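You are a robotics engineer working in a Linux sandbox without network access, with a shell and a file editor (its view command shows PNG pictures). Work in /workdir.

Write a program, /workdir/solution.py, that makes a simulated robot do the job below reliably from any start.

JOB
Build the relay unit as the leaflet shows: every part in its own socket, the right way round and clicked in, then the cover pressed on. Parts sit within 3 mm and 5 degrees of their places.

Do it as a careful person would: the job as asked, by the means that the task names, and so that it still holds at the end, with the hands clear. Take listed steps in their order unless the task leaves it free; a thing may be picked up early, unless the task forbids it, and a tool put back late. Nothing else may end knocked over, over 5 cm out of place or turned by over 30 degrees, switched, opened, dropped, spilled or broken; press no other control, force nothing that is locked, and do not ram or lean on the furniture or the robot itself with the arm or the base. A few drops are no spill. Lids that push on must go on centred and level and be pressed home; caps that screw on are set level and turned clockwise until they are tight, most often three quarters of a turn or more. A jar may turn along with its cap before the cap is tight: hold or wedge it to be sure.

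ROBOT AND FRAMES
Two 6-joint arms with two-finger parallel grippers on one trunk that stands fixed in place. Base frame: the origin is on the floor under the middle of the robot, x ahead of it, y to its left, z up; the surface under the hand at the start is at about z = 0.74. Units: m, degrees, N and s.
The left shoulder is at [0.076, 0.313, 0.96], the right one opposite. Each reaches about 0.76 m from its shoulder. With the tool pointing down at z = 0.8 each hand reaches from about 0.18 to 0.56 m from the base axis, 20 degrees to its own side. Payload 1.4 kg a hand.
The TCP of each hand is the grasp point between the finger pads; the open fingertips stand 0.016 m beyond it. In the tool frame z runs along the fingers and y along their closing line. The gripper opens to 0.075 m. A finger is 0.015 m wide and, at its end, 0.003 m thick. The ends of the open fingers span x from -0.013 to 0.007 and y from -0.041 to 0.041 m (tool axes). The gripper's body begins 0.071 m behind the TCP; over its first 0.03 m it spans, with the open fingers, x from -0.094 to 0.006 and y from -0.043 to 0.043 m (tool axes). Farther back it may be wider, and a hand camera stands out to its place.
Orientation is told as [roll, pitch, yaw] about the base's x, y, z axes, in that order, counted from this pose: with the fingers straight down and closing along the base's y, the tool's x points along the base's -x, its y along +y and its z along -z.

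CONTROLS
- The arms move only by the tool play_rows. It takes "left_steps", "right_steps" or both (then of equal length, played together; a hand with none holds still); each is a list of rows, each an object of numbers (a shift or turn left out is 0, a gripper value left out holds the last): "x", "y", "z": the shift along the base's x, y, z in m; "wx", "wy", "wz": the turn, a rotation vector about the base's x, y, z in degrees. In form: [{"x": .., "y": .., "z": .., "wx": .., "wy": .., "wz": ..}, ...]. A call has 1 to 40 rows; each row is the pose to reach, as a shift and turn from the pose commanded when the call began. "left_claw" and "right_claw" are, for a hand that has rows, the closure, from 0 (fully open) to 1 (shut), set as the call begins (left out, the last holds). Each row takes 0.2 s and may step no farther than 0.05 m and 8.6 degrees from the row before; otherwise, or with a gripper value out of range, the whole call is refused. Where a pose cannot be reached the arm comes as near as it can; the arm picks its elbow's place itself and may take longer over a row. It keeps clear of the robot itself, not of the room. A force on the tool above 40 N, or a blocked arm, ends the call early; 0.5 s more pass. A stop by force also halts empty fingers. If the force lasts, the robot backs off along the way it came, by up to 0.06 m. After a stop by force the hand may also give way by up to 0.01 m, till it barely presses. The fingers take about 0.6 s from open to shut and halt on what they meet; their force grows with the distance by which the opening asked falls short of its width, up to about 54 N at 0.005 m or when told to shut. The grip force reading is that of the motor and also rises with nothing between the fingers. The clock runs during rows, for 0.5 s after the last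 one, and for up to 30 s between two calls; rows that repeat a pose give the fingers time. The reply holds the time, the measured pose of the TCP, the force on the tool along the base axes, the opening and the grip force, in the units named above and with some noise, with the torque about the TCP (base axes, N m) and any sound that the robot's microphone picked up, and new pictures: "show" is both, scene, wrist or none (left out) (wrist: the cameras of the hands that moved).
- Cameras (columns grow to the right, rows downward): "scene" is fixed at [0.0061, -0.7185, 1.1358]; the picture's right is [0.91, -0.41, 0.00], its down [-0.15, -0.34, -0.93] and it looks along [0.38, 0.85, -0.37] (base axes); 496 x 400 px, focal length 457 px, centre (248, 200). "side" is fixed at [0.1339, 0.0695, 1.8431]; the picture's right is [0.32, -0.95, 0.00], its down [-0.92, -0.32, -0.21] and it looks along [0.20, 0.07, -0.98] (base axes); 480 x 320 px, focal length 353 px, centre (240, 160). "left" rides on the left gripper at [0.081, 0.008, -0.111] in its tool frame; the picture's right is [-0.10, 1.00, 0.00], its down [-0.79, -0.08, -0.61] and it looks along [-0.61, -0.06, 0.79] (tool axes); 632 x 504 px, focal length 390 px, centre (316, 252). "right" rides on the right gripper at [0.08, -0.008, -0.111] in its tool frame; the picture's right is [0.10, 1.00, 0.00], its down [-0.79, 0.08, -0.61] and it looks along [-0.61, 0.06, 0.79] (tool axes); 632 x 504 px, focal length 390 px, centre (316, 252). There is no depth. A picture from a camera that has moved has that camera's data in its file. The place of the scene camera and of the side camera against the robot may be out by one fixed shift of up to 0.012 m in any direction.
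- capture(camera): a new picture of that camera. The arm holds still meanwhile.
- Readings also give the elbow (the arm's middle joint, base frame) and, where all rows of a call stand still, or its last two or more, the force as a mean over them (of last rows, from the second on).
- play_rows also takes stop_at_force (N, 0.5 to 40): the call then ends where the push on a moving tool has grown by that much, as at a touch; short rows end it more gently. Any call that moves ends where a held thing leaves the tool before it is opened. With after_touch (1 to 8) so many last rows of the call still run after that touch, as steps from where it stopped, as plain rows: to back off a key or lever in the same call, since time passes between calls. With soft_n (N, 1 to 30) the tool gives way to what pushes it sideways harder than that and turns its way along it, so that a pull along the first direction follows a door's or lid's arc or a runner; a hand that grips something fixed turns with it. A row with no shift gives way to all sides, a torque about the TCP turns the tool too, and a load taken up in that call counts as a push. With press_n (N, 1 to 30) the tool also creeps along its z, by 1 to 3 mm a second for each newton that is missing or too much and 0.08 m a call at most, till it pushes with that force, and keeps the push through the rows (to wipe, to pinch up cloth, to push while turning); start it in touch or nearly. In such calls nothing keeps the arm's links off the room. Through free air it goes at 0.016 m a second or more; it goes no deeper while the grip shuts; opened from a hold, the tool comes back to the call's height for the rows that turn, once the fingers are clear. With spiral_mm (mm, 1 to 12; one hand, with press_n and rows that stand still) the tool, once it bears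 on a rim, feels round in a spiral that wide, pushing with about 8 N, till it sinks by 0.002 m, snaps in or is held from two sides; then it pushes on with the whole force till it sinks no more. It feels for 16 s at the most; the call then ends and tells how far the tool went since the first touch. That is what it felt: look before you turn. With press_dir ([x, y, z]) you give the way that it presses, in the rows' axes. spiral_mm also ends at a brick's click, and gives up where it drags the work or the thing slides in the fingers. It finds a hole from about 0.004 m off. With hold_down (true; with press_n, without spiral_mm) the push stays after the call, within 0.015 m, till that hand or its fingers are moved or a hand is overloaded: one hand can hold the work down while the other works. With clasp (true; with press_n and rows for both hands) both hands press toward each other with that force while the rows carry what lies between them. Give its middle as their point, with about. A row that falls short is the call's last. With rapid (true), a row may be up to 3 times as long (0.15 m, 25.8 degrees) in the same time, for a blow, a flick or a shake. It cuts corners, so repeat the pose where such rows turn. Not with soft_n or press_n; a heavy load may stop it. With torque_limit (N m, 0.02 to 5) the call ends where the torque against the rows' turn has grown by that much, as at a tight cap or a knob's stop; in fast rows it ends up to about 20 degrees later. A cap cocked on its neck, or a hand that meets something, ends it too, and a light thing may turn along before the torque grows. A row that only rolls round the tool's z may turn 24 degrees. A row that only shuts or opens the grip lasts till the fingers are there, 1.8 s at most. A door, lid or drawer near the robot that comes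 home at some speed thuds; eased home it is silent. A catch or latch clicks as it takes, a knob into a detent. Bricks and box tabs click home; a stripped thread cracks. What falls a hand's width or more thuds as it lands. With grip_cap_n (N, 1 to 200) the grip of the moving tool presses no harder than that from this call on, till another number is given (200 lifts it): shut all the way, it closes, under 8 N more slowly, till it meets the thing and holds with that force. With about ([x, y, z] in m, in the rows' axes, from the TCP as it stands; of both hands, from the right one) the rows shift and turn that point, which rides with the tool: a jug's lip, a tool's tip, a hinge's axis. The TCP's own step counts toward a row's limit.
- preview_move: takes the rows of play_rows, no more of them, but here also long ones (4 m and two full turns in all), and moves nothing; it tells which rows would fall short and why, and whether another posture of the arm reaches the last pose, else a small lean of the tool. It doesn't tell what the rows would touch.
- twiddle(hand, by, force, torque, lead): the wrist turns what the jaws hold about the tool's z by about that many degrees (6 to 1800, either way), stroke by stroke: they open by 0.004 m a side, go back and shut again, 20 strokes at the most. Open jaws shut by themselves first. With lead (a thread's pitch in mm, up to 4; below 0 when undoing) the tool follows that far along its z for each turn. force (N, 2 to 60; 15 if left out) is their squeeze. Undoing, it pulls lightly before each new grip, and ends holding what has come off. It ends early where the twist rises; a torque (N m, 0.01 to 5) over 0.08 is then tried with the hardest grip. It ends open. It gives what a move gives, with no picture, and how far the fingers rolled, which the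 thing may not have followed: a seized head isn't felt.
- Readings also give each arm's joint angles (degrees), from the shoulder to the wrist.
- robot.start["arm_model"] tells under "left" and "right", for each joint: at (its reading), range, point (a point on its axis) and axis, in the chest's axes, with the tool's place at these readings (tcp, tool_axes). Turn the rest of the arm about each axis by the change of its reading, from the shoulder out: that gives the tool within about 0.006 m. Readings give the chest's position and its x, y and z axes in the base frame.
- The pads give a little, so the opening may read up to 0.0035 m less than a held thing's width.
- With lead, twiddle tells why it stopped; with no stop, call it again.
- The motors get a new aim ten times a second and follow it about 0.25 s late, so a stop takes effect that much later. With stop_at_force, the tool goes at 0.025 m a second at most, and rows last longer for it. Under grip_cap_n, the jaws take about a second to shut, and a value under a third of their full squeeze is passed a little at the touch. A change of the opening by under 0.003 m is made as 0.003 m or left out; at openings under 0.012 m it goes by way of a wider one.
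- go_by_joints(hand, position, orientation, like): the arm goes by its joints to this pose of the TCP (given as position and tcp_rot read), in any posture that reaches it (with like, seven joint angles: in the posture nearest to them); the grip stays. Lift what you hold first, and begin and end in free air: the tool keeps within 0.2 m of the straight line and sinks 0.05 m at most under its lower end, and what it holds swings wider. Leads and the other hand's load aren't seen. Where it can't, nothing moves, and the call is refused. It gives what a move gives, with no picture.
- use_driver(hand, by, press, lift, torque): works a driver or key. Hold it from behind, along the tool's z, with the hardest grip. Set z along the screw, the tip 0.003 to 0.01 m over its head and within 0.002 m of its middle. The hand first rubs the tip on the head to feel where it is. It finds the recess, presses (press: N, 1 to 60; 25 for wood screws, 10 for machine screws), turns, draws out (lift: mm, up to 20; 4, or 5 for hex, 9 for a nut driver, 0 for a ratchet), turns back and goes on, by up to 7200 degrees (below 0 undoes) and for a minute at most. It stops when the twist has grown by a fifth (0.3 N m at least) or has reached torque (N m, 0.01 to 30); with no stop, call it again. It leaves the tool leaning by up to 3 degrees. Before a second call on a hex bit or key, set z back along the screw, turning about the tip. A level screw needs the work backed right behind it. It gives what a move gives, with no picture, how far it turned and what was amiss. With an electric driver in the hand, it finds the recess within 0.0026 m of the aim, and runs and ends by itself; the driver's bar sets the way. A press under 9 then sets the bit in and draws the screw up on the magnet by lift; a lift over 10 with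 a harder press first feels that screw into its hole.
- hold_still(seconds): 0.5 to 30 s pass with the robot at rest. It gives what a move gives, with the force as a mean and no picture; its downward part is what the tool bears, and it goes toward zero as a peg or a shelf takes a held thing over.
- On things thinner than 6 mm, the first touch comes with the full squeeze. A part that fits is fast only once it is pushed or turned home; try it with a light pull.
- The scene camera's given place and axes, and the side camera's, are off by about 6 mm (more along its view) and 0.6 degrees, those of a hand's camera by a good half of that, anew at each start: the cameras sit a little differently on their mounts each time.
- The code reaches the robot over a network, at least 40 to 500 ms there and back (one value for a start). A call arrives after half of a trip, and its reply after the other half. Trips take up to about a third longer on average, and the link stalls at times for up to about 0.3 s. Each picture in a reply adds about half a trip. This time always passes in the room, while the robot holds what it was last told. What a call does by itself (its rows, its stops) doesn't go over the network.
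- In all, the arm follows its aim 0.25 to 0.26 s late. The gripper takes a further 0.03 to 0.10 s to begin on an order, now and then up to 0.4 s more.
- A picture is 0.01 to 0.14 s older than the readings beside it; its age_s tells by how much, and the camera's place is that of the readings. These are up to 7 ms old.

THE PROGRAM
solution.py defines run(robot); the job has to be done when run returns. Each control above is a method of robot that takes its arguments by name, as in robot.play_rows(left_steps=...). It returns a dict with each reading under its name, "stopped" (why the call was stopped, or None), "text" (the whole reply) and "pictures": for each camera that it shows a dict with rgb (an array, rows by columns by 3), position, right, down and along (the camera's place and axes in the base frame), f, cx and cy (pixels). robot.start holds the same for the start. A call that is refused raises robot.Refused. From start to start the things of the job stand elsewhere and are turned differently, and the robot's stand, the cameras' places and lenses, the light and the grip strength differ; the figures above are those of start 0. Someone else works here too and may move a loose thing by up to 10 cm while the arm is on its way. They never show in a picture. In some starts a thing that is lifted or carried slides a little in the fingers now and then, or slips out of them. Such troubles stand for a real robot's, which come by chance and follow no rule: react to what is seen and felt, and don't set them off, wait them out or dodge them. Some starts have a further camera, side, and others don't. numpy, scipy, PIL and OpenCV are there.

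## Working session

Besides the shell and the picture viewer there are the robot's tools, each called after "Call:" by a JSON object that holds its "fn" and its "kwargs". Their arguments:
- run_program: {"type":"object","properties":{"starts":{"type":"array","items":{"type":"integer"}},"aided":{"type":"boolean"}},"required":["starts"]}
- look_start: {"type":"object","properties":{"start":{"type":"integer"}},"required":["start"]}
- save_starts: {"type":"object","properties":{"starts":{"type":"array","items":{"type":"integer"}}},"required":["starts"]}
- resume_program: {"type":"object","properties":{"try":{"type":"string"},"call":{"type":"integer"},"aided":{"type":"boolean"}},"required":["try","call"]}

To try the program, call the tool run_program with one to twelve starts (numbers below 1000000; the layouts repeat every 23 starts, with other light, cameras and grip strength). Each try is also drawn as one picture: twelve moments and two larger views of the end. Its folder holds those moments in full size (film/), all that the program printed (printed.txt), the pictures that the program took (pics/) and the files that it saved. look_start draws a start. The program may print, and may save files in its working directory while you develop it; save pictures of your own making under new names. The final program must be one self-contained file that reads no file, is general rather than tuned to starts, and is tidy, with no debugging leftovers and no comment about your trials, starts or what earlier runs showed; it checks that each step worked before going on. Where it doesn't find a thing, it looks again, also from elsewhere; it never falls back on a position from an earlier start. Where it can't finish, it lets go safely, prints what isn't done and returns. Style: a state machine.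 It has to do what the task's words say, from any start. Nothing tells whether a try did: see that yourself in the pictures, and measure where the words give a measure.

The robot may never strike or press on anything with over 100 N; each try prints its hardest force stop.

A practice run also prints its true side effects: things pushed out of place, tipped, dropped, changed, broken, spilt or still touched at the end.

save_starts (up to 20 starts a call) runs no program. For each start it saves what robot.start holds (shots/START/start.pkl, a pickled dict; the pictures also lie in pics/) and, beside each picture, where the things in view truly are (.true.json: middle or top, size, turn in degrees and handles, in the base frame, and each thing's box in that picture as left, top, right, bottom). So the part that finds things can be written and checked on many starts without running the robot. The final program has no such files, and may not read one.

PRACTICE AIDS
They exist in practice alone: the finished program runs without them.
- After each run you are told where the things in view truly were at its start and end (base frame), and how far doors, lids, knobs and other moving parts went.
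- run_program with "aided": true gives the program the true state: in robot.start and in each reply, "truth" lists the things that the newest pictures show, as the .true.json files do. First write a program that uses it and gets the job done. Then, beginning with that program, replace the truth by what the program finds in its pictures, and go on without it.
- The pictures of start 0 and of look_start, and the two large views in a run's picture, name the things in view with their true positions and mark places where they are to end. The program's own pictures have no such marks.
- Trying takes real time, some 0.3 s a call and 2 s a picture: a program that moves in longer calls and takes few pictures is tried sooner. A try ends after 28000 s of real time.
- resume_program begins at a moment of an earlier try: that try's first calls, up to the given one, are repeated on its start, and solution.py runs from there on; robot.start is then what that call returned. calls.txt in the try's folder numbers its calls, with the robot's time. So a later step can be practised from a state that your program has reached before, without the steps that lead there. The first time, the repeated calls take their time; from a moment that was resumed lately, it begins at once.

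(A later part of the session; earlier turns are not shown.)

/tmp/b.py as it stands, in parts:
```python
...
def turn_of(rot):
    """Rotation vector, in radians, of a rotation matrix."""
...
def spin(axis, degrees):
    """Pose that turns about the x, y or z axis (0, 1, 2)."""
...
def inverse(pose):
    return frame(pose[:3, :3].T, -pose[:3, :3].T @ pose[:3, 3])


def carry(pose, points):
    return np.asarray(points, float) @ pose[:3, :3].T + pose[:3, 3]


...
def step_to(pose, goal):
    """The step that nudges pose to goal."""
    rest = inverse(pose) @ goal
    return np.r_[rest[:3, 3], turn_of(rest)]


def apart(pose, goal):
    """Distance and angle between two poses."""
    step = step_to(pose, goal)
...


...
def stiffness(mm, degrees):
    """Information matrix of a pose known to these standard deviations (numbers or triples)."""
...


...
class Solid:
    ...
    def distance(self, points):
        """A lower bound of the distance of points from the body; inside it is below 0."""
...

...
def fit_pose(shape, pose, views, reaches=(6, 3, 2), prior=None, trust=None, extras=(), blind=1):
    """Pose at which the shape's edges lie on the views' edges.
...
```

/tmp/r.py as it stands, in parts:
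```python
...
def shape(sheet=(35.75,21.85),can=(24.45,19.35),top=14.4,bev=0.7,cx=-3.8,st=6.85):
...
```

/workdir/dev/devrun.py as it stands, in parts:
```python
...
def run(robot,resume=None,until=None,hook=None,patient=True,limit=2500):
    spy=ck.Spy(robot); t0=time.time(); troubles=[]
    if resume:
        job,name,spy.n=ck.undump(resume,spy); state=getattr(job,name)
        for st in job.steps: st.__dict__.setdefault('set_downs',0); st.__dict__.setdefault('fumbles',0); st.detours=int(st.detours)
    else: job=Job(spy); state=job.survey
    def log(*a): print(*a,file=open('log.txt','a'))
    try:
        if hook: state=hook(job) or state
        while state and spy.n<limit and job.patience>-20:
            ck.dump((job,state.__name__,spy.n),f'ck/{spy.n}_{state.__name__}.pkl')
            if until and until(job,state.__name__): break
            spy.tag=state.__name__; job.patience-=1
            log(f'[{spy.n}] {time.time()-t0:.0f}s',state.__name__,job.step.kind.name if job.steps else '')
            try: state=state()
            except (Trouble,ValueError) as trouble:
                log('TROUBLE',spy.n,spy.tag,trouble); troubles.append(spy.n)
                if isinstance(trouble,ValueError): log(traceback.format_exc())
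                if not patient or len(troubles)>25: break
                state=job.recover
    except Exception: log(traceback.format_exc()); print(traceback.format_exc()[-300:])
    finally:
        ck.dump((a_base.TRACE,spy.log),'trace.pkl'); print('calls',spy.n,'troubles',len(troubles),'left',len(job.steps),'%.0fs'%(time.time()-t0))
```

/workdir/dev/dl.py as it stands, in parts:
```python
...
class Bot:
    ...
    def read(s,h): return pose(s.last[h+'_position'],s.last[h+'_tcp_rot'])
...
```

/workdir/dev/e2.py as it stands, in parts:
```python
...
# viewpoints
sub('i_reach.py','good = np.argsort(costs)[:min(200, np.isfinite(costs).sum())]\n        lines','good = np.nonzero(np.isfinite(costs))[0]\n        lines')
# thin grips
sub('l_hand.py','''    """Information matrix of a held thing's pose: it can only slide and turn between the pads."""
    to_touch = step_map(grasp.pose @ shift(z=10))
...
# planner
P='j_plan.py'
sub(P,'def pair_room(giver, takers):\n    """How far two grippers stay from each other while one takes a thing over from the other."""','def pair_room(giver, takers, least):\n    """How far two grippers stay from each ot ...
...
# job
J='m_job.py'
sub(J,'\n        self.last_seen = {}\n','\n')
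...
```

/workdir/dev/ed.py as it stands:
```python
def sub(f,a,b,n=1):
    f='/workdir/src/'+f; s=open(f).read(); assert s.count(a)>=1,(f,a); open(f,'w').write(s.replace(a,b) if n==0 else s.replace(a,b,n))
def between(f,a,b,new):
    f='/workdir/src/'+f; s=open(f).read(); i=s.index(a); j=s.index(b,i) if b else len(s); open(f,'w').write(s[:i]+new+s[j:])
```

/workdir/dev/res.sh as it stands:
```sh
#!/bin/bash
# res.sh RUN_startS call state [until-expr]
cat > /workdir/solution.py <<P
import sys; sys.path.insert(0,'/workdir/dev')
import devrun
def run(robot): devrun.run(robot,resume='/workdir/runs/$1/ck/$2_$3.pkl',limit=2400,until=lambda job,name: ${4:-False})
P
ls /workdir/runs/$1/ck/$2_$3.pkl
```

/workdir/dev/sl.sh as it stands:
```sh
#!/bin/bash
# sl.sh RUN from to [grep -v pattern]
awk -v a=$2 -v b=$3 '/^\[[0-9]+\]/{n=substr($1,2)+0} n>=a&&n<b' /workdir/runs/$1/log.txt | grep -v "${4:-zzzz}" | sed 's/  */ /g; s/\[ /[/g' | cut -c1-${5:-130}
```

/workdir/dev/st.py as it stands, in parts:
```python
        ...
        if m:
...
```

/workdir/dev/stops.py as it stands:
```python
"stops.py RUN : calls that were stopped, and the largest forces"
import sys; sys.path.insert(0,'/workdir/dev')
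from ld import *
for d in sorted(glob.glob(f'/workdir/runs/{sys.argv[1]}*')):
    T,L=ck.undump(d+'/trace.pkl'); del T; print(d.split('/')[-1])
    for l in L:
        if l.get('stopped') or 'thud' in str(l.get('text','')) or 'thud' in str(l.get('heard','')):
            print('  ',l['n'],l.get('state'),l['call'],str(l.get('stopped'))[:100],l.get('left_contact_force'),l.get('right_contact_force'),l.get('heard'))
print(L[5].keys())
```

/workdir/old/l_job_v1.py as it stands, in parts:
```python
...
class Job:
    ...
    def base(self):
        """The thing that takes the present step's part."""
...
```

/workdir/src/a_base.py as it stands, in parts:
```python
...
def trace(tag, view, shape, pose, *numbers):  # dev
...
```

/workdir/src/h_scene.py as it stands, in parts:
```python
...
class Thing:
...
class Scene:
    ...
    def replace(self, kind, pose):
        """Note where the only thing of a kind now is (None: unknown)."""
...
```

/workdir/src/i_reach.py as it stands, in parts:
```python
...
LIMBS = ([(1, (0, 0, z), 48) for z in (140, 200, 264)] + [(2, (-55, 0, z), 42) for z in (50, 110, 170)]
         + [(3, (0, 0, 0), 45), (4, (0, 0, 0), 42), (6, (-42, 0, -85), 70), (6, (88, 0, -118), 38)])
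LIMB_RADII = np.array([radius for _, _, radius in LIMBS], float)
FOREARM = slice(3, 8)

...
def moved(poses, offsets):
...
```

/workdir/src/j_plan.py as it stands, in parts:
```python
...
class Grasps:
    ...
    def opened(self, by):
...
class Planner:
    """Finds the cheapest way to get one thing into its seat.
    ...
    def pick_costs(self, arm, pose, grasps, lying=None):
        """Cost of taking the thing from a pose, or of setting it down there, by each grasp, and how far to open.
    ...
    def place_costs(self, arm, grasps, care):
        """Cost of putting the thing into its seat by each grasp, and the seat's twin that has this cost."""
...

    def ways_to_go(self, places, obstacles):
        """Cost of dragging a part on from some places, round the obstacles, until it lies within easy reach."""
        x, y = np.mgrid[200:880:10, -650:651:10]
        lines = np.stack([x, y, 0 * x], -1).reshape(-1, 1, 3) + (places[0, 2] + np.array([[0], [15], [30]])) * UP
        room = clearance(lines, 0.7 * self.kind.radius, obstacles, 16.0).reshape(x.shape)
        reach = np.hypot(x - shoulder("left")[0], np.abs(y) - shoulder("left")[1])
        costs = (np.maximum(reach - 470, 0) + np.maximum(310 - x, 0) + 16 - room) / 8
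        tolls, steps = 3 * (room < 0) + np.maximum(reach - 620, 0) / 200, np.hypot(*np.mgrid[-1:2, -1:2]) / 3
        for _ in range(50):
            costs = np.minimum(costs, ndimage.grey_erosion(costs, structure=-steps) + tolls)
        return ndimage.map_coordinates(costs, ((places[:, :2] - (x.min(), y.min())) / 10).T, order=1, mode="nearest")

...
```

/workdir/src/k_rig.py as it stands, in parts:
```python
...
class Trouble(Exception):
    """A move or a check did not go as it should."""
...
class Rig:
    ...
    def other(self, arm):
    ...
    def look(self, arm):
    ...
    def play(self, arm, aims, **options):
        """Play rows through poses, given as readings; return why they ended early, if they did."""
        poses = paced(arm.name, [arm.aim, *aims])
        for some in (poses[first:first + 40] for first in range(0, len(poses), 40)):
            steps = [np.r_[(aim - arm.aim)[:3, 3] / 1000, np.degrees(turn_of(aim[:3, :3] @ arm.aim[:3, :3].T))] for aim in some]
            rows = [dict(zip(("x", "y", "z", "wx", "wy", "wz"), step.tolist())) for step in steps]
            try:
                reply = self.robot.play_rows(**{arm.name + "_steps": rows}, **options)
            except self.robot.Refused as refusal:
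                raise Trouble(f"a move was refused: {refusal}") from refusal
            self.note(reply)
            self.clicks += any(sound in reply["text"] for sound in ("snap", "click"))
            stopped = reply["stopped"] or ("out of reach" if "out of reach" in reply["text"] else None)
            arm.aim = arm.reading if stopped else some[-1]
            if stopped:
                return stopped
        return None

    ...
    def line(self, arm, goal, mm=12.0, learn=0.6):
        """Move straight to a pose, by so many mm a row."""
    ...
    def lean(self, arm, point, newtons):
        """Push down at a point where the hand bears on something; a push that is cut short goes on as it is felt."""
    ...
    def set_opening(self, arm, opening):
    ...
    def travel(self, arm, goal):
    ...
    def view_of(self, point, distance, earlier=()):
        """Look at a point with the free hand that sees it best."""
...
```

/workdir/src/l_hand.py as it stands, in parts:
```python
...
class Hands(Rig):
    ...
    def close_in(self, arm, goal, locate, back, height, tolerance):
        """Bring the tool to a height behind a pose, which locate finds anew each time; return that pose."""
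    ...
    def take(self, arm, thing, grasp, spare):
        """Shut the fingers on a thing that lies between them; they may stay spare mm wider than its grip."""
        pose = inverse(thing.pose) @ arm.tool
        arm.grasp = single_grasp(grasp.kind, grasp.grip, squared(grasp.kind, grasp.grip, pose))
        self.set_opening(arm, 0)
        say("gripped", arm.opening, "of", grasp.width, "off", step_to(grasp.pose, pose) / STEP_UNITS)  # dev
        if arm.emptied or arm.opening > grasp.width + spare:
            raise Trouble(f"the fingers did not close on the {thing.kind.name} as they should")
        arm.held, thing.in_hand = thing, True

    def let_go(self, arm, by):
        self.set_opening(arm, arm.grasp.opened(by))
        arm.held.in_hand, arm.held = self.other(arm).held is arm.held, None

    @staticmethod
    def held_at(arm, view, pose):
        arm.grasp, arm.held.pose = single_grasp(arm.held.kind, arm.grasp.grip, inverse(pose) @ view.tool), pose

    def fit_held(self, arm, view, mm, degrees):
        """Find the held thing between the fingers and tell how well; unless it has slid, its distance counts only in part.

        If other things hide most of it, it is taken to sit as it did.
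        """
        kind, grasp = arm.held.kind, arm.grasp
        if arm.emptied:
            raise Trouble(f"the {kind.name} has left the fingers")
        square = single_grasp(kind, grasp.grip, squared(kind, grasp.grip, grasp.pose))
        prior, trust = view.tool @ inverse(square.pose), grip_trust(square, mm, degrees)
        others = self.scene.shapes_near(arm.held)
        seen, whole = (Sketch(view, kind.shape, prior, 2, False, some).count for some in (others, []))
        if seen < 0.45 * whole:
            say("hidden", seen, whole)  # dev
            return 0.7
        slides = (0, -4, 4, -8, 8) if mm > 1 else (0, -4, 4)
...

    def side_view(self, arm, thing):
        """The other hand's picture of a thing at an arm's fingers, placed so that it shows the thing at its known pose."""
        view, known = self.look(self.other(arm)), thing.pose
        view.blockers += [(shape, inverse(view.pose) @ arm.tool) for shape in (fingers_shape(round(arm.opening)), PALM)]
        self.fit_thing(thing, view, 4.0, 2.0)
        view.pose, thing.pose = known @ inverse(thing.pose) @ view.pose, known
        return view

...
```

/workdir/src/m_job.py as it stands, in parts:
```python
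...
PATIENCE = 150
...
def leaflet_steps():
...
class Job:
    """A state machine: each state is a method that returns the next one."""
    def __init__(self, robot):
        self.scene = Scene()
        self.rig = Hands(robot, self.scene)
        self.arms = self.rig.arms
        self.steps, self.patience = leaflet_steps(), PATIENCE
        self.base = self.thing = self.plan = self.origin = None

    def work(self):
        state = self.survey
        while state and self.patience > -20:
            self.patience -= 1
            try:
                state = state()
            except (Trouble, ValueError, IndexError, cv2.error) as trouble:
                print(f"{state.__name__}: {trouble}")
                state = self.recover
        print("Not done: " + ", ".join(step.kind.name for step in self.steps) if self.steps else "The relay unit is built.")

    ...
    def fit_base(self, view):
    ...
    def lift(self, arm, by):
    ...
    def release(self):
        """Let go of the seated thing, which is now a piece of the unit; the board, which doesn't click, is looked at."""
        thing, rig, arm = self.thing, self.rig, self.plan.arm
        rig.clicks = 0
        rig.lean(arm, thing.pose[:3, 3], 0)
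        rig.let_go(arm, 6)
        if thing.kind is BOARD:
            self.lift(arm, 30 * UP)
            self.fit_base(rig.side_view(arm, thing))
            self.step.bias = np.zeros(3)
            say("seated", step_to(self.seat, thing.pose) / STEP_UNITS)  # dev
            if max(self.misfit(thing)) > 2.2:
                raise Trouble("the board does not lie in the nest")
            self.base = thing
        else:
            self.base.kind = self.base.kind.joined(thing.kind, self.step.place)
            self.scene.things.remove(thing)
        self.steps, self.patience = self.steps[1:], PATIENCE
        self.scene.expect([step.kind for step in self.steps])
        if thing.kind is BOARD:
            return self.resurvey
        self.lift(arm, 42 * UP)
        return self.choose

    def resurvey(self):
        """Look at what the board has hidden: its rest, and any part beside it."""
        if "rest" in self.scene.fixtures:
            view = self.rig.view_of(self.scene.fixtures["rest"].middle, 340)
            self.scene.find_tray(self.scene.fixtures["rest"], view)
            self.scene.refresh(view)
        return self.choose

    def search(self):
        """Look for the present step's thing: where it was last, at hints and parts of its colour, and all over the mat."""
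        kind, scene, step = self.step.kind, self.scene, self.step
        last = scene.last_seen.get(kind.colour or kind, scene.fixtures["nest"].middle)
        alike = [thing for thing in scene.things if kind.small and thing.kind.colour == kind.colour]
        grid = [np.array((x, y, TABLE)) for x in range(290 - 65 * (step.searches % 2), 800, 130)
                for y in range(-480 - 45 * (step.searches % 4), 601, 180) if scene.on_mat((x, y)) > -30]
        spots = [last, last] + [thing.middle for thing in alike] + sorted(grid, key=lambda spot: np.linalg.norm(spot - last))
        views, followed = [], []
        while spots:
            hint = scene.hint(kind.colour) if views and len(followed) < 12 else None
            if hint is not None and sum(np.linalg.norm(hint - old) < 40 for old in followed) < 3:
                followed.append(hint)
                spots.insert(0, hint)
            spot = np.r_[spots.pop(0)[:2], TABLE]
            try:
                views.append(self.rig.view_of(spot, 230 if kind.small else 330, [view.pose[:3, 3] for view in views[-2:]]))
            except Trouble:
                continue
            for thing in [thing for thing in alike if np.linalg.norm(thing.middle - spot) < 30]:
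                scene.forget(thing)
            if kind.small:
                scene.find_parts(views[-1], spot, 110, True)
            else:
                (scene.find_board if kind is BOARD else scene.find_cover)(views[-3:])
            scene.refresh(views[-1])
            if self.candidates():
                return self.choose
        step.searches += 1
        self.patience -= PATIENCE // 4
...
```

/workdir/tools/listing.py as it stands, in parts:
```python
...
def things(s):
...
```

View /workdir/view/a.png

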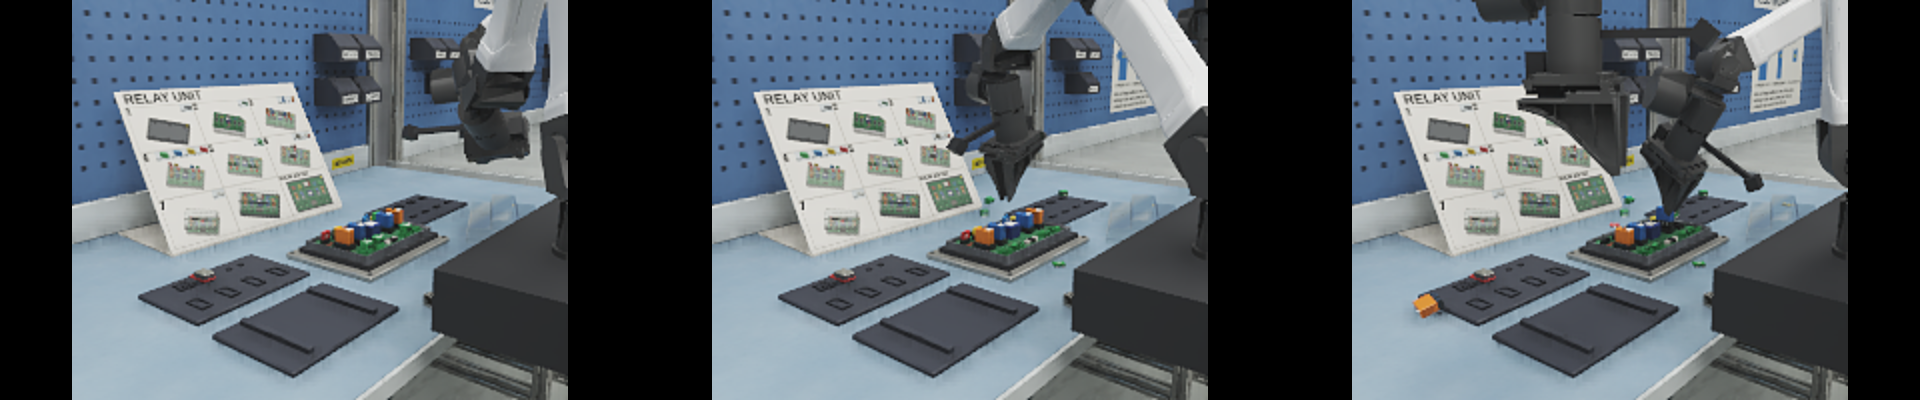

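```bash
cd /workdir/dev; cat > /tmp/e.py <<'EOF'
from ed import *
sub('i_reach.py','''         + [(3, (0, 0, 0), 45), (4, (0, 0, 0), 42), (6, (-42, 0, -85), 70), (6, (88, 0, -118), 38)])''','''         + [(3, (0, 0, 0), 45), (3, (-52, 0, 74), 44), (4, (0, 0, 0), 42), (6, (-42, 0, -85), 70), (6, (88, 0, -118), 38)])''')
sub('i_reach.py','FOREARM = slice(3, 8)','FOREARM = slice(3, 9)')
sub('k_rig.py','''            stopped = reply["stopped"] or ("out of reach" if "out of reach" in reply["text"] else None)
''','''            stopped = reply["stopped"] or next((why for why in ("out of reach", "leant on") if why in reply["text"]), None)
''')
EOF
PYTHONPATH=. python /tmp/e.py; cd ..; grep -n "^class Kind" -A52 src/c_models.py | cut -c1-170; grep -n "^class Thing" -A36 src/*.py | cut -d- -f3- | cut -c1-170; grep -n "def shapes_near" -A8 src/h_scene.py; grep -n "^def fit_pose" -A8 src/d_fit.py; grep -n "^def relay_kind" -A24 src/c_models.py | cut -c1-170; grep -n "^def about_middle" -A8 src/*.py
```

```text
157:class Kind:
158-    """A sort of thing: what it looks like and the room it takes.
159-
160-    grips are the (axis, box) pairs across which it can be held, stands the numbers in RESTING of the ways in which it
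161-    can be set down. depth is how high over its seat it stands on the rim, catch how high when it has found the way in.
162-    """
163-
164-    def __init__(self, name, shape, solids, grips=(), colour=None, stands=(0,), depth=0.0, catch=0.0, symmetric=False):
165-        self.name, self.shape, self.solids, self.grips, self.colour = name, shape, solids, grips, colour
166-        self.stands, self.depth, self.catch = stands, depth, catch
167-        self.twins = [np.eye(4), spin(2, 180)][:1 + symmetric]
168-        self.radius = np.linalg.norm(shape.high - shape.low) / 2
169-        self.small = self.radius < 30
170-        self.skin = np.concatenate([solid.skin(6 if self.small else 14) for solid in solids])
171-
172-    def joined(self, other, place):
173-        """The kind of this thing with another one fitted to it."""
174-        shape = Shape().add(self.shape).add(other.shape, place).done()
175-        return Kind("unit", shape, self.solids + [solid.at(place) for solid in other.solids])
176-
177-
178-def tray_kind(name, width, pockets=(), ribs=()):
179-    solids = [box(width, 130.4, 0, 8)] + [box(10, 110, 8, 16, x) for x in ribs]
180-    solids += [box(*np.ptp(bore, axis=0) + 4, 8, 11.5, *(bore.min(0) + bore.max(0)) / 2) for bore in pockets]
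181-    return Kind(name, tray_shape(width, pockets, ribs), solids)
182-
183-
184-def relay_kind(colour):
185-    whole, body = box(13.1, 29.3, 0, 32), box(13.1, 29.3, 7.35, 30.65)
186-    grips = [(0, body), (1, body), (2, box(12.4, 24, 0, 32, 0, -2))]
187-    return Kind(colour + " relay", relay_shape(colour), [whole], grips, colour, (0, 2, 3, 4, 5), 6.9, 7.0)
188-
189-
190-def fuse_kind(colour):
191-    body = box(18.8, 4.8, 6.55, 18.9)
192-    grips = [(0, body), (1, body), (2, box(14.5, 3.4, 0, 18.9))]
193-    return Kind(colour + " fuse", fuse_shape(colour), [body, box(14.5, 0.8, 0, 6.55)], grips, colour, (2, 4), 6.4, 1.4, True)
194-
195-
196-def block_kind():
197-    body, plug = box(15.7, 13.7, 6.3, 18.7), box(15, 8, 0, 6.3, 0, 1)
198-    grips = [(0, body), (1, body), (2, box(15, 8, 0, 18.7, 0, 1))]
199-    return Kind("terminal block", block_shape(), [body, plug], grips, "green", range(6), 5.9, 0.3)
200-
201-
202-def sink_kind():
203-    body = box(32, 20, 4, 20)
204-    return Kind("heat sink", sink_shape(), [body, box(27.2, 4.2, 0, 4)], [(0, body), (1, body)], "fin", range(1, 6), 4.1, 0.0, True)
205-
206-
207-def radio_kind():
208-    can, sheet, pins = box(25, 20, 6.9, 15, -3.9), box(36, 22, 5, 6.9), box(27.8, 17.9, 0, 5)
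209-    grips = [(0, can), (1, can), (0, sheet), (1, sheet), (1, box(15.85, 17.9, 0, 5, -4))]
src/h_scene.py:23:class Thing:
    def __init__(self, kind, pose):
        self.kind, self.pose = kind, pose
        self.in_hand = False

    @property
    def middle(self):
        return carry(self.pose, self.kind.shape.middle)

    def solids(self):
        return [solid.at(self.pose) for solid in self.kind.solids]


class Part(Thing):
    """A small part, with all the guesses that may still explain it."""

    def __init__(self, guesses):
        super().__init__(None, None)
        self.settle(guesses)

    def settle(self, guesses):
        self.guesses = []
        for guess in sorted(guesses, key=lambda guess: -guess.score):
            if all(not guess.same(other) for other in self.guesses):
                self.guesses.append(guess)
        best = self.guesses[0]
        self.guesses = [guess for guess in self.guesses[:6] if guess.score > best.score - 900]
        self.kind, self.pose = best.kind, best.pose
        self.lead = min([best.score - guess.score for guess in self.guesses[1:]], default=900)
        self.mistakable = any(guess.kind is not best.kind and guess.score > best.score - 200 for guess in self.guesses)
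        self.plausible = best.quality > 0.6 and best.latest > (230 if best.kind is SINK else 0)


def balance(view):
    """Set a view's colour gain from the mat in it; tell whether it showed enough of the mat."""
    colours = view.smooth[::4, ::4][view.free()[::4, ::4] > 0]
    red, green, blue = colours.T
89:    def shapes_near(self, thing):
90-        """Those that may hide some of a thing."""
91-        return [(other.kind.shape, other.pose) for other in self.everything([thing]) if other.kind is not LEAFLET
92-                and np.linalg.norm(other.middle - thing.middle) < max(thing.kind.radius, other.kind.radius * thing.in_hand) + 30]
93-
94-    def solids(self, but=()):
95-        return [solid for thing in self.everything(but) for solid in thing.solids()]
96-
97-    def forget(self, thing):
250:def fit_pose(shape, pose, views, reaches=(6, 3, 2), prior=None, trust=None, extras=(), blind=1):
251-    """Pose at which the shape's edges lie on the views' edges.
252-
253-    Each reach is one pass that looks so many pixels across the edges; the first blind passes use the paints' own
254-    colours. prior is the pose expected beforehand, trust its information matrix.
255-    """
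256-    prior = pose if prior is None else prior
257-    trust = stiffness(30, 20) if trust is None else trust
258-    info, quality, sketches = np.zeros((6, 6)), 0.0, []
184:def relay_kind(colour):
185-    whole, body = box(13.1, 29.3, 0, 32), box(13.1, 29.3, 7.35, 30.65)
186-    grips = [(0, body), (1, body), (2, box(12.4, 24, 0, 32, 0, -2))]
187-    return Kind(colour + " relay", relay_shape(colour), [whole], grips, colour, (0, 2, 3, 4, 5), 6.9, 7.0)
188-
189-
190-def fuse_kind(colour):
191-    body = box(18.8, 4.8, 6.55, 18.9)
192-    grips = [(0, body), (1, body), (2, box(14.5, 3.4, 0, 18.9))]
193-    return Kind(colour + " fuse", fuse_shape(colour), [body, box(14.5, 0.8, 0, 6.55)], grips, colour, (2, 4), 6.4, 1.4, True)
194-
195-
196-def block_kind():
197-    body, plug = box(15.7, 13.7, 6.3, 18.7), box(15, 8, 0, 6.3, 0, 1)
198-    grips = [(0, body), (1, body), (2, box(15, 8, 0, 18.7, 0, 1))]
199-    return Kind("terminal block", block_shape(), [body, plug], grips, "green", range(6), 5.9, 0.3)
200-
201-
202-def sink_kind():
203-    body = box(32, 20, 4, 20)
204-    return Kind("heat sink", sink_shape(), [body, box(27.2, 4.2, 0, 4)], [(0, body), (1, body)], "fin", range(1, 6), 4.1, 0.0, True)
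205-
206-
207-def radio_kind():
208-    can, sheet, pins = box(25, 20, 6.9, 15, -3.9), box(36, 22, 5, 6.9), box(27.8, 17.9, 0, 5)
src/g_parts.py:151:def about_middle(kind, pose, mm, degrees):
src/g_parts.py-152-    """Covariance of a pose whose middle and turn are known to these deviations along and about the base's axes."""
src/g_parts.py-153-    level = step_map(shift(*-carry(pose, kind.shape.middle)) @ pose)
src/g_parts.py-154-    return level @ np.linalg.inv(stiffness(mm, degrees)) @ level.T
src/g_parts.py-155-
src/g_parts.py-156-
src/g_parts.py-157-class Guess:
src/g_parts.py-158-    """One way of explaining a part: its kind, its pose with covariance, and its evidence from the views so far."""
src/g_parts.py-159-
```

```bash
cd /workdir/dev; cat > /tmp/e.py <<'EOF'
from ed import *
sub('l_hand.py','''        arm.held, thing.in_hand = thing, True
''','''        arm.held, thing.in_hand, self.clicks = thing, True, 0
''')
sub('l_hand.py','''    def side_view(self, arm, thing):''','''    @staticmethod
    def fit_seated(kind, seat, view, others):
        """Find a part in its socket, where it can do little but lean; one that can't be made out counts as upright."""
        trust = stiffness((0.7, 0.7, 1), (8, 8, 1))
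        starts = [seat] + [seat @ spin(axis, degrees) for axis in (1, 0) for degrees in (-10, 10)]
        fits = [fit_pose(kind.shape, start, [view], (6, 3, 2), seat, trust, others) for start in starts]
        best = max(fits, key=lambda fit: fit.quality - 0.004 * apart(fit.pose, seat)[1])
        trace("seated", view, kind.shape, best.pose, best.quality)  # dev
        say("seated", kind.name, fits[0].quality, best.quality, best.count, step_to(seat, best.pose) / STEP_UNITS)  # dev
        return best.pose if best.quality > 0.65 else seat

    def side_view(self, arm, thing):''')
sub('j_plan.py','''    def ways_to_go(self, places, obstacles):''','''    def righting(self, pose):
        """The cheapest grip that sets a part upright that leans in its seat, as (cost, arm, grasp, opening)."""
        self.solids = [solid for solid in self.solids if solid.distance(carry(self.seat, self.kind.shape.middle)[None])[0] > 0]
        left = np.degrees(self.grasps.pose[:, :3, 1] @ turn_of((inverse(self.seat) @ pose)[:3, :3]))
        options = []
        for arm in self.arms.values():
            costs, openings = self.pick_costs(arm, self.seat, self.grasps, pose)
            costs += self.place_costs(arm, self.grasps, self.care)[0] + (left / 3) ** 2
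            options.append((costs.min(), arm, self.grasps[costs.argmin()], openings[costs.argmin()]))
        return min(options, key=lambda option: option[0])

    def ways_to_go(self, places, obstacles):''')
sub('m_job.py','''        self.steps, self.patience = leaflet_steps(), PATIENCE
        self.base =''','''        self.steps, self.patience = leaflet_steps(), PATIENCE
        self.seated, self.leaning, self.eyes = [], [], []
        self.base =''')
sub('m_job.py','''        print("Not done: " + ", ".join(step.kind.name for step in self.steps) if self.steps else "The relay unit is built.")''','''        undone = [step.kind.name for step in [step for step, _ in self.leaning] + self.steps]
        print("Not done: " + ", ".join(undone) if undone else "The relay unit is built.")''')
sub('m_job.py','''            self.scene.things.remove(thing)
''','''            self.scene.things.remove(thing)
            self.seated.append(self.step)
''')
sub('m_job.py','''        self.lift(arm, 42 * UP)
        return self.choose
''','''        self.lift(arm, 42 * UP)
        return self.check if len(self.steps) == 1 else self.choose

    def check(self):
        """Before the cover goes on, look whether each part still stands upright; a doubt calls for a second look."""
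        suspects = self.seated
        for _ in range(2):
            view = self.rig.view_of(self.base.middle, 230, self.eyes)
            self.eyes.append(view.pose[:3, 3])
            self.fit_base(view)
            self.leaning = []
            for step in suspects:
                others = [(other.kind.shape, self.base.pose @ other.place) for other in self.seated if other is not step]
                seat, top = self.base.pose @ step.place, step.kind.shape.high * UP
                pose = self.rig.fit_seated(step.kind, seat, view, others + [(BOARD.shape, self.base.pose)])
                if apart(pose, seat)[1] > 5 and np.linalg.norm(carry(pose, top) - carry(seat, top)) > 2:
                    self.leaning.append((step, pose))
            suspects = [step for step, _ in self.leaning]
            if not suspects:
                return self.choose
        return self.straighten if len(self.eyes) < 8 else self.choose

    def straighten(self):
        """Grip a part that leans in its socket, which sets it upright, and press it in again."""
        rig, (step, pose) = self.rig, self.leaning[len(self.eyes) // 2 % len(self.leaning)]
        planner = Planner(self.scene, self.arms, Thing(step.kind, pose), self.base.pose @ step.place, step, 0.6)
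        cost, arm, grasp, opening = planner.righting(pose)
        say("righting", step.kind.name, cost, arm.name, grasp.width, opening)  # dev
        if cost == np.inf:
            raise Trouble(f"there is no way to grip the leaning {step.kind.name}")

        def locate():
            self.fit_base(rig.look(arm))
            return self.base.pose @ step.place @ grasp.pose

        rig.set_opening(arm, opening)
        rig.travel(arm, moved(planner.seat @ grasp.pose, 40 * UP))
        rig.line(arm, rig.close_in(arm, locate(), locate, UP, 24, 1.0), 3, 0.8)
        rig.set_opening(arm, 0)
        for newtons in (9, 17, 23, 0):
            rig.lean(arm, planner.seat[:3, 3], newtons)
            say("pushed", newtons, arm.force, rig.clicks, arm.opening)  # dev
        rig.set_opening(arm, grasp.opened(6))
        self.lift(arm, 42 * UP)
        return self.check
''')
EOF
PYTHONPATH=. python /tmp/e.py; cd ..; python - <<'EOF'
s=open('dev/devrun.py').read()
s=s.replace("    else: job=Job(spy)","""        if 'seated' not in job.__dict__:
            allsteps=leaflet_steps(); job.seated=allsteps[1:len(allsteps)-len(job.steps)]; job.leaning=[]; job.eyes=[]
        if len(job.steps)==1 and name=='choose' and not job.eyes: state=job.check
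    else: job=Job(spy)""").replace("except (Trouble,ValueError) as trouble","except (Trouble,ValueError,IndexError,cv2.error) as trouble").replace("if isinstance(trouble,ValueError)","if not isinstance(trouble,Trouble)")
open('dev/devrun.py','w').write(s)
EOF
dev/res.sh 056_start255 1139 choose
```

```text
/workdir/runs/056_start255/ck/1139_choose.pkl
```

Call:
{"fn": "resume_program", "kwargs": {"try": "056_start255", "call": 1139, "aided": true}}

```text
start 255: the program ran to its end; ended at 2347 s after 60 calls; force stops 0; side effects: none; picture: runs/057_start255/film.png
truly, at the start (base frame, m): relay board middle [0.333, 0.42, 0.769], turned -90.0 degrees; orange relay middle [0.518, 0.523, 0.751], turned 92.0 degrees; red fuse middle [0.567, 0.082, 0.742], turned 32.0 degrees; terminal block middle [0.652, -0.08, 0.747], turned 103.0 degrees; blue relay middle [0.651, 0.423, 0.746], turned 74.0 degrees; yellow fuse middle [0.366, -0.273, 0.742], turned 170.0 degrees; terminal block middle [0.5, -0.023, 0.755], turned -83.0 degrees; blue relay middle [0.524, 0.305, 0.754], turned -138.0 degrees; blue fuse middle [0.687, -0.121, 0.742], turned 172.0 degrees; terminal block middle [0.541, -0.211, 0.755], turned -113.0 degrees; orange relay middle [0.437, 0.457, 0.754], turned 169.0 degrees; green fuse middle [0.329, 0.166, 0.742], turned 46.0 degrees; terminal block middle [0.6, 0.009, 0.747], turned -125.0 degrees; radio module middle [0.534, 0.425, 0.756], turned 0.0 degrees; heat sink middle [0.233, 0.288, 0.75], turned 165.0 degrees; clear cover middle [0.304, -0.095, 0.763], turned -67.0 degrees
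truly, at the end (base frame, m): relay board middle [0.433, 0.15, 0.775], turned -90.0 degrees; orange relay middle [0.433, 0.078, 0.78], turned -90.0 degrees; red fuse middle [0.472, 0.222, 0.775], turned -90.0 degrees; terminal block middle [0.391, 0.078, 0.775], turned -90.0 degrees; blue relay middle [0.433, 0.109, 0.78], turned -90.0 degrees; yellow fuse middle [0.472, 0.191, 0.775], turned -90.0 degrees; terminal block middle [0.391, 0.222, 0.775], turned -90.0 degrees; blue relay middle [0.433, 0.191, 0.78], turned -90.0 degrees; blue fuse middle [0.472, 0.109, 0.775], turned 89.0 degrees; terminal block middle [0.391, 0.191, 0.775], turned -91.0 degrees; orange relay middle [0.433, 0.222, 0.78], turned -90.0 degrees; green fuse middle [0.472, 0.078, 0.775], turned -90.0 degrees; terminal block middle [0.391, 0.109, 0.775], turned -90.0 degrees; radio module middle [0.472, 0.15, 0.773], turned -90.0 degrees; heat sink middle [0.392, 0.15, 0.775], turned 91.0 degrees; clear cover middle [0.433, 0.15, 0.787], turned -90.0 degrees
calls 1199 troubles 0 left 0 52s
```

```bash
cd /workdir; grep -vE "close in|lifted" runs/057_start255/log.txt | cut -c1-150 | head -90
```

```text
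[1139] 0s check cover
    thing unit 0.80 [ 1.5 -0.6  1.5  0.2 -1.   0.1]
    seated orange relay 0.55 0.88 288 [  0.3   0.3   1.2   0.2 -11.8   0. ]
    seated blue relay 0.90 0.90 230 [-0.1 -0.   0.4  0.1  0.2  0.3]
    seated blue relay 0.91 0.91 222 [ 0.1  0.1  0.3  0.2 -0.3 -0.4]
    seated orange relay 0.89 0.89 210 [ 0.   0.2 -0.1  0.   0.  -0.4]
    seated red fuse 0.88 0.88 62 [-0.1  0.1  0.5  2.8  0.9 -0.1]
    seated yellow fuse 0.92 0.92 48 [-0.1  0.3  0.5  2.8 -0.  -0. ]
    seated blue fuse 0.87 0.89 31 [ 0.1  0.1  0.2  1.  -1.   0.1]
    seated green fuse 0.88 0.88 46 [-0.2  0.4  0.4  3.3 -1.  -0.2]
    seated terminal block 0.00 0.00 0 [0. 0. 0. 0. 0. 0.]
    seated terminal block 0.92 0.92 163 [-0.2 -0.5 -0.1 -1.8  0.5 -0.7]
    seated terminal block 0.91 0.91 182 [-0.3 -0.5 -0.1 -1.8  1.3 -0.1]
    seated terminal block 0.90 0.90 180 [-0.1 -0.4  0.2 -1.3  0.4 -0.5]
    seated heat sink 0.90 0.90 675 [-0.1  0.4  0.2  0.8  0.1  0.8]
    seated radio module 0.90 0.90 221 [-0.1 -0.   0.8  2.1 -0.3 -0.5]
    thing unit 0.81 [ 0.3  2.4 -0.7  0.4 -0.1 -0.3]
    seated orange relay 0.88 0.89 113 [ -0.6   0.1   1.1   0.2 -10.1  -0.4]
[1144] 7s straighten cover
    righting orange relay 0.88 left 13.10 34.48
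    thing unit 0.79 [-1.5 -3.   0.1 -0.6  0.3  0.5]
    thing unit 0.77 [-0.3  0.8  0.3 -0.1 -0.1  0.1]
    thing unit 0.75 [-0.4  0.6 -0.1  0.1 -0.  -0. ]
    pushed 9 [ 2.3 -0.7  9.8] 0 12.20
    pushed 17 [ 2.4  0.2 17.1] 0 12.20
    pushed 23 [-0.6 -0.9 23.8] 0 12.20
    pushed 0 [-0.2  0.4  1.9] 0 12.20
[1160] 19s check cover
    thing unit 0.79 [-0.4 -0.8 -0.1 -0.1  0.8 -0.2]
    seated orange relay 0.90 0.90 262 [ 0.   0.1  0.6  0.  -0.8 -0.5]
    seated blue relay 0.85 0.85 286 [ 0.3 -0.1  0.1 -0.  -0.5 -0.3]
    seated blue relay 0.87 0.87 168 [ 0.2 -0.1  0.4 -0.2 -1.3 -0.3]
    seated orange relay 0.87 0.87 91 [ 0.3 -0.1 -0.1  0.4 -0.5 -0.6]
    seated red fuse 0.00 0.00 0 [0. 0. 0. 0. 0. 0.]
    seated yellow fuse 0.92 0.92 67 [ 0.2 -0.2  0.5 -0.6 -1.2 -0.6]
    seated blue fuse 0.89 0.89 41 [ 0.  -0.1  0.2 -0.1 -1.  -0.5]
    seated green fuse 0.86 0.86 29 [-0.   0.3 -0.   1.6 -0.5 -0.2]
    seated terminal block 0.86 0.86 199 [-0.   0.1  1.1 -0.9 -1.1  0.7]
    seated terminal block 0.87 0.87 163 [ 0.2  0.1  0.4  0.  -0.9  0. ]
    seated terminal block 0.88 0.88 60 [ 0.2 -0.1  0.6 -1.4 -2.2  0.3]
    seated terminal block 0.88 0.88 46 [ 0.  -0.1  0.2 -0.5 -1.9 -0. ]
    seated heat sink 0.82 0.82 379 [ 0.2 -0.1 -0.2 -0.  -0.   0.1]
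    seated radio module 0.87 0.87 218 [-0.  -0.   0.6 -0.5 -1.9 -0.1]
[1162] 22s choose cover
[1162] 22s inspect cover
    thing cover 0.92 [ 0.7 -0.1  0.4  0.4  0.1 -0. ]
[1165] 24s pick cover
    plan left insert 1.98 tilt 0.00 grasp 0.62 45.60 0.00
    thing cover 0.84 [ 0.1 -2.2  0.  -1.4  0.4  0.5]
    thing cover 0.82 [-0.5 -0.5 -0.4 -1.   0.6 -0. ]
    thing cover 0.82 [-0.2 -1.5 -0.3 -1.2  0.2  0. ]
    down [ 0.3 -0.6  2.1] 0.00
    down [ 0.4 -0.1  0.4] 0.00
    gripped 44.60 of 45.60 off [-0.2  0.3 -0.4  0.  -0.1 -0. ]
[1178] 32s hold cover
    held 0.76 [ 0.5 -0.2  0.2 -0.1 -0.1 -0.2]
    plan left insert 0.87 0.67
[1179] 33s insert cover
    held 0.79 [-0.  -0.  -0.   0.   0.3 -0. ]
    thing unit 0.68 [-0.4  1.1  0.6  0.3 -0.   0.3]
    held 0.76 [ 0.1  0.  -0.2 -0.   0.   0. ]
    thing unit 0.69 [ 0.5 -0.1 -0.2  0.1 -0.1  0. ]
    held 0.79 [ 0.1  0.  -0.1  0.  -0.3  0. ]
    thing unit 0.66 [-0.1  0.2  0.2 -0.  -0.1  0.1]
    held 0.77 [-0.   0.  -0.   0.   0.1 -0. ]
    thing unit 0.64 [-0.4 -0.2 -0.2 -0.1  0.  -0. ]
    held 0.73 [ 0.3 -0.1 -0.8  0.1 -1.7  0.3]
    thing unit 0.62 [ 0.4  0.5 -0.   0.1  0.1 -0. ]
    lowered [ 1.3 -0.8 -0.3 -0.3 -1.6  0.2] 1.37 [0.3 0.  0.7] 0
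[1189] 42s push cover
    held 0.74 [-0.   0.  -0.2  0.2 -0.3  0. ]
    thing unit 0.62 [ 0.2 -0.7 -0.8 -0.3 -0.2 -0.1]
    leant [  -1.5    1.1   -0.7   -3.     0.7 -179.7] [-2.2  0.   8.6]
    pushed 17 [-2.2  0.8 14.9] 0
    pushed 23 [-3.7  0.9 21.2] 1
    pushed 29 [-4.6  1.8 25.8] 1
[1194] 48s release cover
[1197] 51s choose 
[1197] 51s finish 
```

```bash
cd /workdir/dev; cat > /tmp/e.py <<'EOF'
from ed import *
sub('l_hand.py','''it can do little but lean; one that can't be made out counts as upright."""''','''it can do little but lean; None if it can't be made out."""''')
sub('l_hand.py','return best.pose if best.quality > 0.65 else seat','return best.pose if best.quality > 0.65 else None')
sub('m_job.py','''            self.leaning = []
            for step in suspects:''','''            self.leaning, unseen = [], []
            for step in suspects:''')
sub('m_job.py','''                if apart(pose, seat)[1] > 5 and np.linalg.norm(carry(pose, top) - carry(seat, top)) > 2:
                    self.leaning.append((step, pose))
            suspects = [step for step, _ in self.leaning]
            if not suspects:
                return self.choose
        return self.straighten if len(self.eyes) < 8 else self.choose
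''','''                if pose is None:
                    unseen.append(step)
                elif apart(pose, seat)[1] > 5 and np.linalg.norm(carry(pose, top) - carry(seat, top)) > 2:
                    self.leaning.append((step, pose))
            suspects = unseen + [step for step, _ in self.leaning]
        return self.straighten if self.leaning and len(self.eyes) < 8 else self.choose
''')
sub('m_job.py','''look whether each part still stands upright; a doubt calls for a second look."""''','''look whether each part still stands upright; a second look settles any doubt."""''')
EOF
PYTHONPATH=. python /tmp/e.py; cd ..; grep -H TROUBLE runs/056*/log.txt | cut -c10-170; python dev/st.py 056_start262 700; for r in runs/056*; do python dev/stops.py $(basename $r) | grep -v "arm was blocked; the" | grep -v "^056\|dict_keys" | cut -c1-160; done
```

```text
start253/log.txt:TROUBLE 816 pick the fingers did not close on the terminal block as they should
start254/log.txt:TROUBLE 442 pick the fingers did not close on the green fuse as they should
start255/log.txt:TROUBLE 285 insert the blue relay did not find its seat
start255/log.txt:TROUBLE 1029 pick the left arm was stopped: stopped in row 8 (left hand): the arm was blocked (forearm on something outside); the commanded pose
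start256/log.txt:TROUBLE 1001 push the radio module did not go in
start258/log.txt:    TROUBLE 655 meeting the fingers did not close on the terminal block as they should
start259/log.txt:TROUBLE 328 pick the fingers did not close on the red fuse as they should
start259/log.txt:TROUBLE 345 pick the fingers did not close on the red fuse as they should
start261/log.txt:TROUBLE 46 insert the left arm was stopped: stopped in row 7 (left hand): the held thing left the tool; the commanded pose is now the measured o
start261/log.txt:    TROUBLE 158 meeting the blue relay does not look to the other hand as it should
start261/log.txt:TROUBLE 878 pick the heat sink is not where it was
start262/log.txt:TROUBLE 487 drag there is no way to take the radio module
start264/log.txt:    TROUBLE 479 meeting the hands did not meet
start264/log.txt:TROUBLE 560 pick the fingers did not close on the blue fuse as they should
start283/log.txt:    TROUBLE 346 meeting the orange relay does not look to the other hand as it should
start283/log.txt:TROUBLE 508 push the orange relay did not go in
056_start262 
 board: insp32 pick34 inse49 push72 rele75 
 orange relay: resu79 insp82 insp84 pick88 set_97 insp103 pick106 hand121 inse143 push155 rele158 
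 blue relay: insp161 pick165 set_176 insp182 pick185 hand196 inse215 push225 rele228 insp231 pick235 set_246 insp252 pick255 hand266 inse285 push297 rele300 
 orange relay: insp303 pick307 drag307 insp329 sear331 insp333 pick337 drag337 insp359 pick363 hand378 inse400 push442 rele445 
 red fuse: insp448 pick454 drag454 insp476 insp478 sear481 insp483 pick487 drag487 !there is no way to take radio module! sear489 insp494 pick502 drag502 insp524 sear526 insp530 pick538 drag538 insp552 pick560 drag560 insp582 pick590 hand601 inse632 push648 rele652 
 yellow fuse: insp655 pick662 put_674 sear678 insp680 pick685 set_697 insp703 pick708 hand718 inse737 push747 rele750 
 blue fuse: insp753 pick760 drag760 insp783 insp785 pick791 drag791 insp813 insp815 pick817 put_830 sear834 insp836 pick841 hand853 inse872 push884 put_892 sear896 insp898 pick903 hand912 inse931 push957 rele960 
 green fuse: insp963 pick968 hand981 inse1000 push1012 rele1017 
 terminal block: insp1020 pick1026 hand1040 inse1059 push1069 rele1072 insp1075 pick1080 hand1089 inse1108 push1116 rele1119 insp1122 pick1125 set_1138 insp1144 pick1146 hand1157 inse1176 push1184 rele1187 insp1190 pick1195 put_1211 sear1215 insp1218 pick1224 hand1236 inse1255 push1263 rele1266 
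 heat sink: insp1269 pick1271 inse1282 push1292 inse1297 push1305 rele1308 
 radio module: insp1311 pick1313 drag1313 insp1335 sear1337 insp1339 pick1341 drag1341 insp1360 pick1362 drag1362 insp1384 pick1388 set_1408 insp1414 pick1417 inse1429 push1445 rele1448 
 cover: insp1451 pick1454 hand1465 inse1481 push1493 rele1498 
 : fini1501
   1029 None play_rows stopped in row 8 (left hand): the arm was blocked (forearm on something outside); the commanded pose [-0.9, 1.7, 3.1] [-0.6, -0.4, -0.8] 
   46 None play_rows stopped in row 7 (left hand): the held thing left the tool; the commanded pose is now the measured o [0.3, 0.4, 0.5] [0.7, -0.2, -0.6] None
```

```bash
cd /workdir; dev/sl.sh 056_start262 476 494 'stroke' 170; grep -n "def confirm" -A22 src/h_scene.py | cut -c1-170; dev/sl.sh 056_start283 440 540 'stroke|meet|thing' 130 | grep -v "close in" | head -60
```

```text
[476] 1027s choose red fuse
[476] 1034s inspect red fuse
[478] 1051s choose red fuse
[478] 1051s inspect red fuse
 tray left tray 0.83 874 [-0.3 1.2 -0.2] 0.37
[481] 1067s choose red fuse
[481] 1067s search red fuse
[483] 1082s choose red fuse
[483] 1082s inspect red fuse
 tray left tray 0.81 474 [1.6 -0.9 0.7] 0.15
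 first 53.28 0.88 [-0. -0. 1.] [688.9 339.2 747. ]
 review 481.56 0.86 [-0. -0. 1.]
[487] 1093s pick red fuse
[487] 1094s drag red fuse
TROUBLE 487 drag there is no way to take the radio module
[487] 1094s recover red fuse
 lifted [-1.4 -0.5 -6.4]
[489] 1095s choose red fuse
[489] 1095s search red fuse
346:    def confirm(self, part, view):
347-        """Take a forgotten part back if a view bears out its old guesses well; return it in a list, if so."""
348-        if all(np.linalg.norm(part.middle - other.middle) > 12 for other in self.things):
349-            self.review(part, view)
350-            if part.plausible and part.guesses[0].quality > 0.7 and part.guesses[0].latest > 200:
351-                self.things.append(part)
352-                return [part]
353-        return []
354-
355-    def refresh(self, view):
356-        """Forget the loose parts that a view ought to show and doesn't, or that were doubtful, and add those that are new."""
357-        for thing in [thing for thing in self.things if thing.kind.small and not thing.in_hand]:
358-            if np.linalg.norm(thing.middle - view.pose[:3, 3]) < 330 and sight_room(thing.middle, view, self.solids([thing])) > 1.5:
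359-                evidence = self.evidence(view, thing.middle, thing.kind.radius, [thing])
360-                if evidence.valid and evidence.shown > 0.9:
361-                    score, pose = evidence.slide(thing.kind.shape, thing.pose)
362-                    if score < -150 or apart(pose, thing.pose)[0] > 6 or thing.guesses[0].score < 200:
363-                        trace("gone", view, thing.kind.shape, thing.pose, score)  # dev
364-                        self.forget(thing)
365-        self.find_parts(view, view.pose[:3, 3], 300, False)
366-
367-    def rest(self, thing, view):
368-        """Lay a thing flat, if it nearly lies so, and move a part along a view's ray toward what it must lie on."""
[443] 902s hold orange relay
 held 0.82 [0.9 0. -0.8 -0.2 -0.7 0.2]
 plan left insert 3.86 3.65
[444] 905s insert orange relay
 held 0.79 [0.3 -0. -0.6 -0. 0.3 0. ]
 thing unit 0.79 [2.6 0.3 2.6 0.3 -1. -0.2]
 held 0.51 [-0.1 0. 0. 0.2 -0.3 -0.1]
 thing unit 0.78 [0.2 -0.2 0. -0. 0.1 -0. ]
 held 0.64 [1.1 0.1 -1.6 0. 1.4 -0.1]
 thing unit 0.78 [0.2 -0.1 -0. 0. -0.1 0. ]
 held 0.72 [0.1 0.1 -0.2 -0.1 -0.8 0. ]
 thing unit 0.73 [0.2 0.2 -0.3 -0. -0.1 -0. ]
 lowered [2. -0. 6.3 -0.1 -0.1 -0. ] 1.98 [-3.6 2.1 1.2] 0
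 held 0.72 [0. -0. -0.1 -0. -0.1 0.2]
 thing unit 0.78 [-1. 0.3 0.5 0.1 0.3 0.1]
 held 0.73 [-0. -0. 0.1 0.1 -0.1 -0. ]
 thing unit 0.78 [-0.4 0.2 -0.2 -0. -0. 0.1]
 held 0.73 [0. -0. 0. -0.1 -0.1 0.1]
 thing unit 0.78 [-0.1 -0. -0.1 -0.1 0. -0. ]
 held 0.73 [0. 0. -0.1 0.1 0.3 -0.3]
 thing unit 0.74 [0.5 -0.1 0.1 0. -0.2 -0.1]
 lowered [0.8 1.3 5.5 0.7 -0.5 -0.2] 1.36 [1. 0.8 1.9] 0
 held 0.52 [-0.2 -0. 0.3 0. -0.5 0.1]
 thing unit 0.78 [0.4 -0.1 -0.2 0. 0.2 0.1]
 held 0.71 [0.4 -0. -0.6 -0.1 0.5 0.3]
 thing unit 0.77 [0.3 -0.2 -0.1 0. -0.2 0. ]
 held 0.72 [0.1 -0. -0.2 0. -0.2 -0.2]
 thing unit 0.74 [0.5 -0.2 -0. -0.1 -0.1 -0.2]
 lowered [0.5 1.8 5.8 0.2 -0.1 0.2] 1.77 [-2.6 1.4 3.1] 0
 held 0.70 [0.1 0.1 -0.2 0.2 0.2 -0.2]
 thing unit 0.78 [-0.1 0.2 0.2 0. 0.1 0. ]
 held 0.71 [0.4 0. -0.5 -0.2 0.1 0.3]
 thing unit 0.79 [0.1 0. -0.1 0. 0. 0. ]
 held 0.73 [0.1 -0. -0.2 0.1 -0.1 -0.2]
 thing unit 0.77 [0.7 -0.4 0. -0.1 -0. -0.1]
 lowered [0.2 1.5 6.2 0.5 -0.1 0.3] 1.58 [4.2 -0.7 3.6] 0
 held 0.72 [0.3 0. -0.5 -0.1 0.2 0.2]
 thing unit 0.78 [-0.3 0.1 0. 0.1 -0. 0.1]
 held 0.74 [0. -0. -0.1 0.1 -0.1 -0.3]
 thing unit 0.79 [0.5 -0.3 0. -0. 0.1 -0.1]
 lowered [0.7 1. 6.2 0.4 -0.3 0.1] 1.01 [3. -0.4 4.1] 0
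[476] 965s push orange relay
 held 0.73 [0.1 0. -0. -0. -0.1 0. ]
 thing unit 0.72 [-1.9 -0.5 -1.4 -0. 0.4 0. ]
 leant [0.7 1. 5.9 0.2 0.2 0.3] [0.4 0.8 8.6]
 pushed 17 [-0.8 1. 16.7] 0
 pushed 23 [0.4 0.1 22.5] 0
 pushed 29 [4. -1. 1.6] 0
 lifted [-3.8 4.1 -9.3]
[483] 973s hold orange relay
 held 0.77 [-0.2 0. -0.4 -0.1 1.8 -0.1]
 plan left insert 4.60 3.05
[484] 975s insert orange relay
 held 0.71 [0.2 -0.1 0.9 -0.1 -3.6 0.3]
 thing unit 0.80 [1.4 0.4 1.6 0.2 -0.5 -0.3]
 held 0.76 [-0.6 -0. 0.7 0.1 0.3 0.1]
 thing unit 0.80 [-1.3 0.4 -0.2 -0. 0.1 0.2]
 held 0.66 [-0.1 0. -0. 0.1 1.1 -0.3]
 thing unit 0.79 [0.4 -0. 0. -0.1 -0.1 0. ]
 held 0.72 [-0. 0. -0.1 0.1 0.4 -0.1]
```

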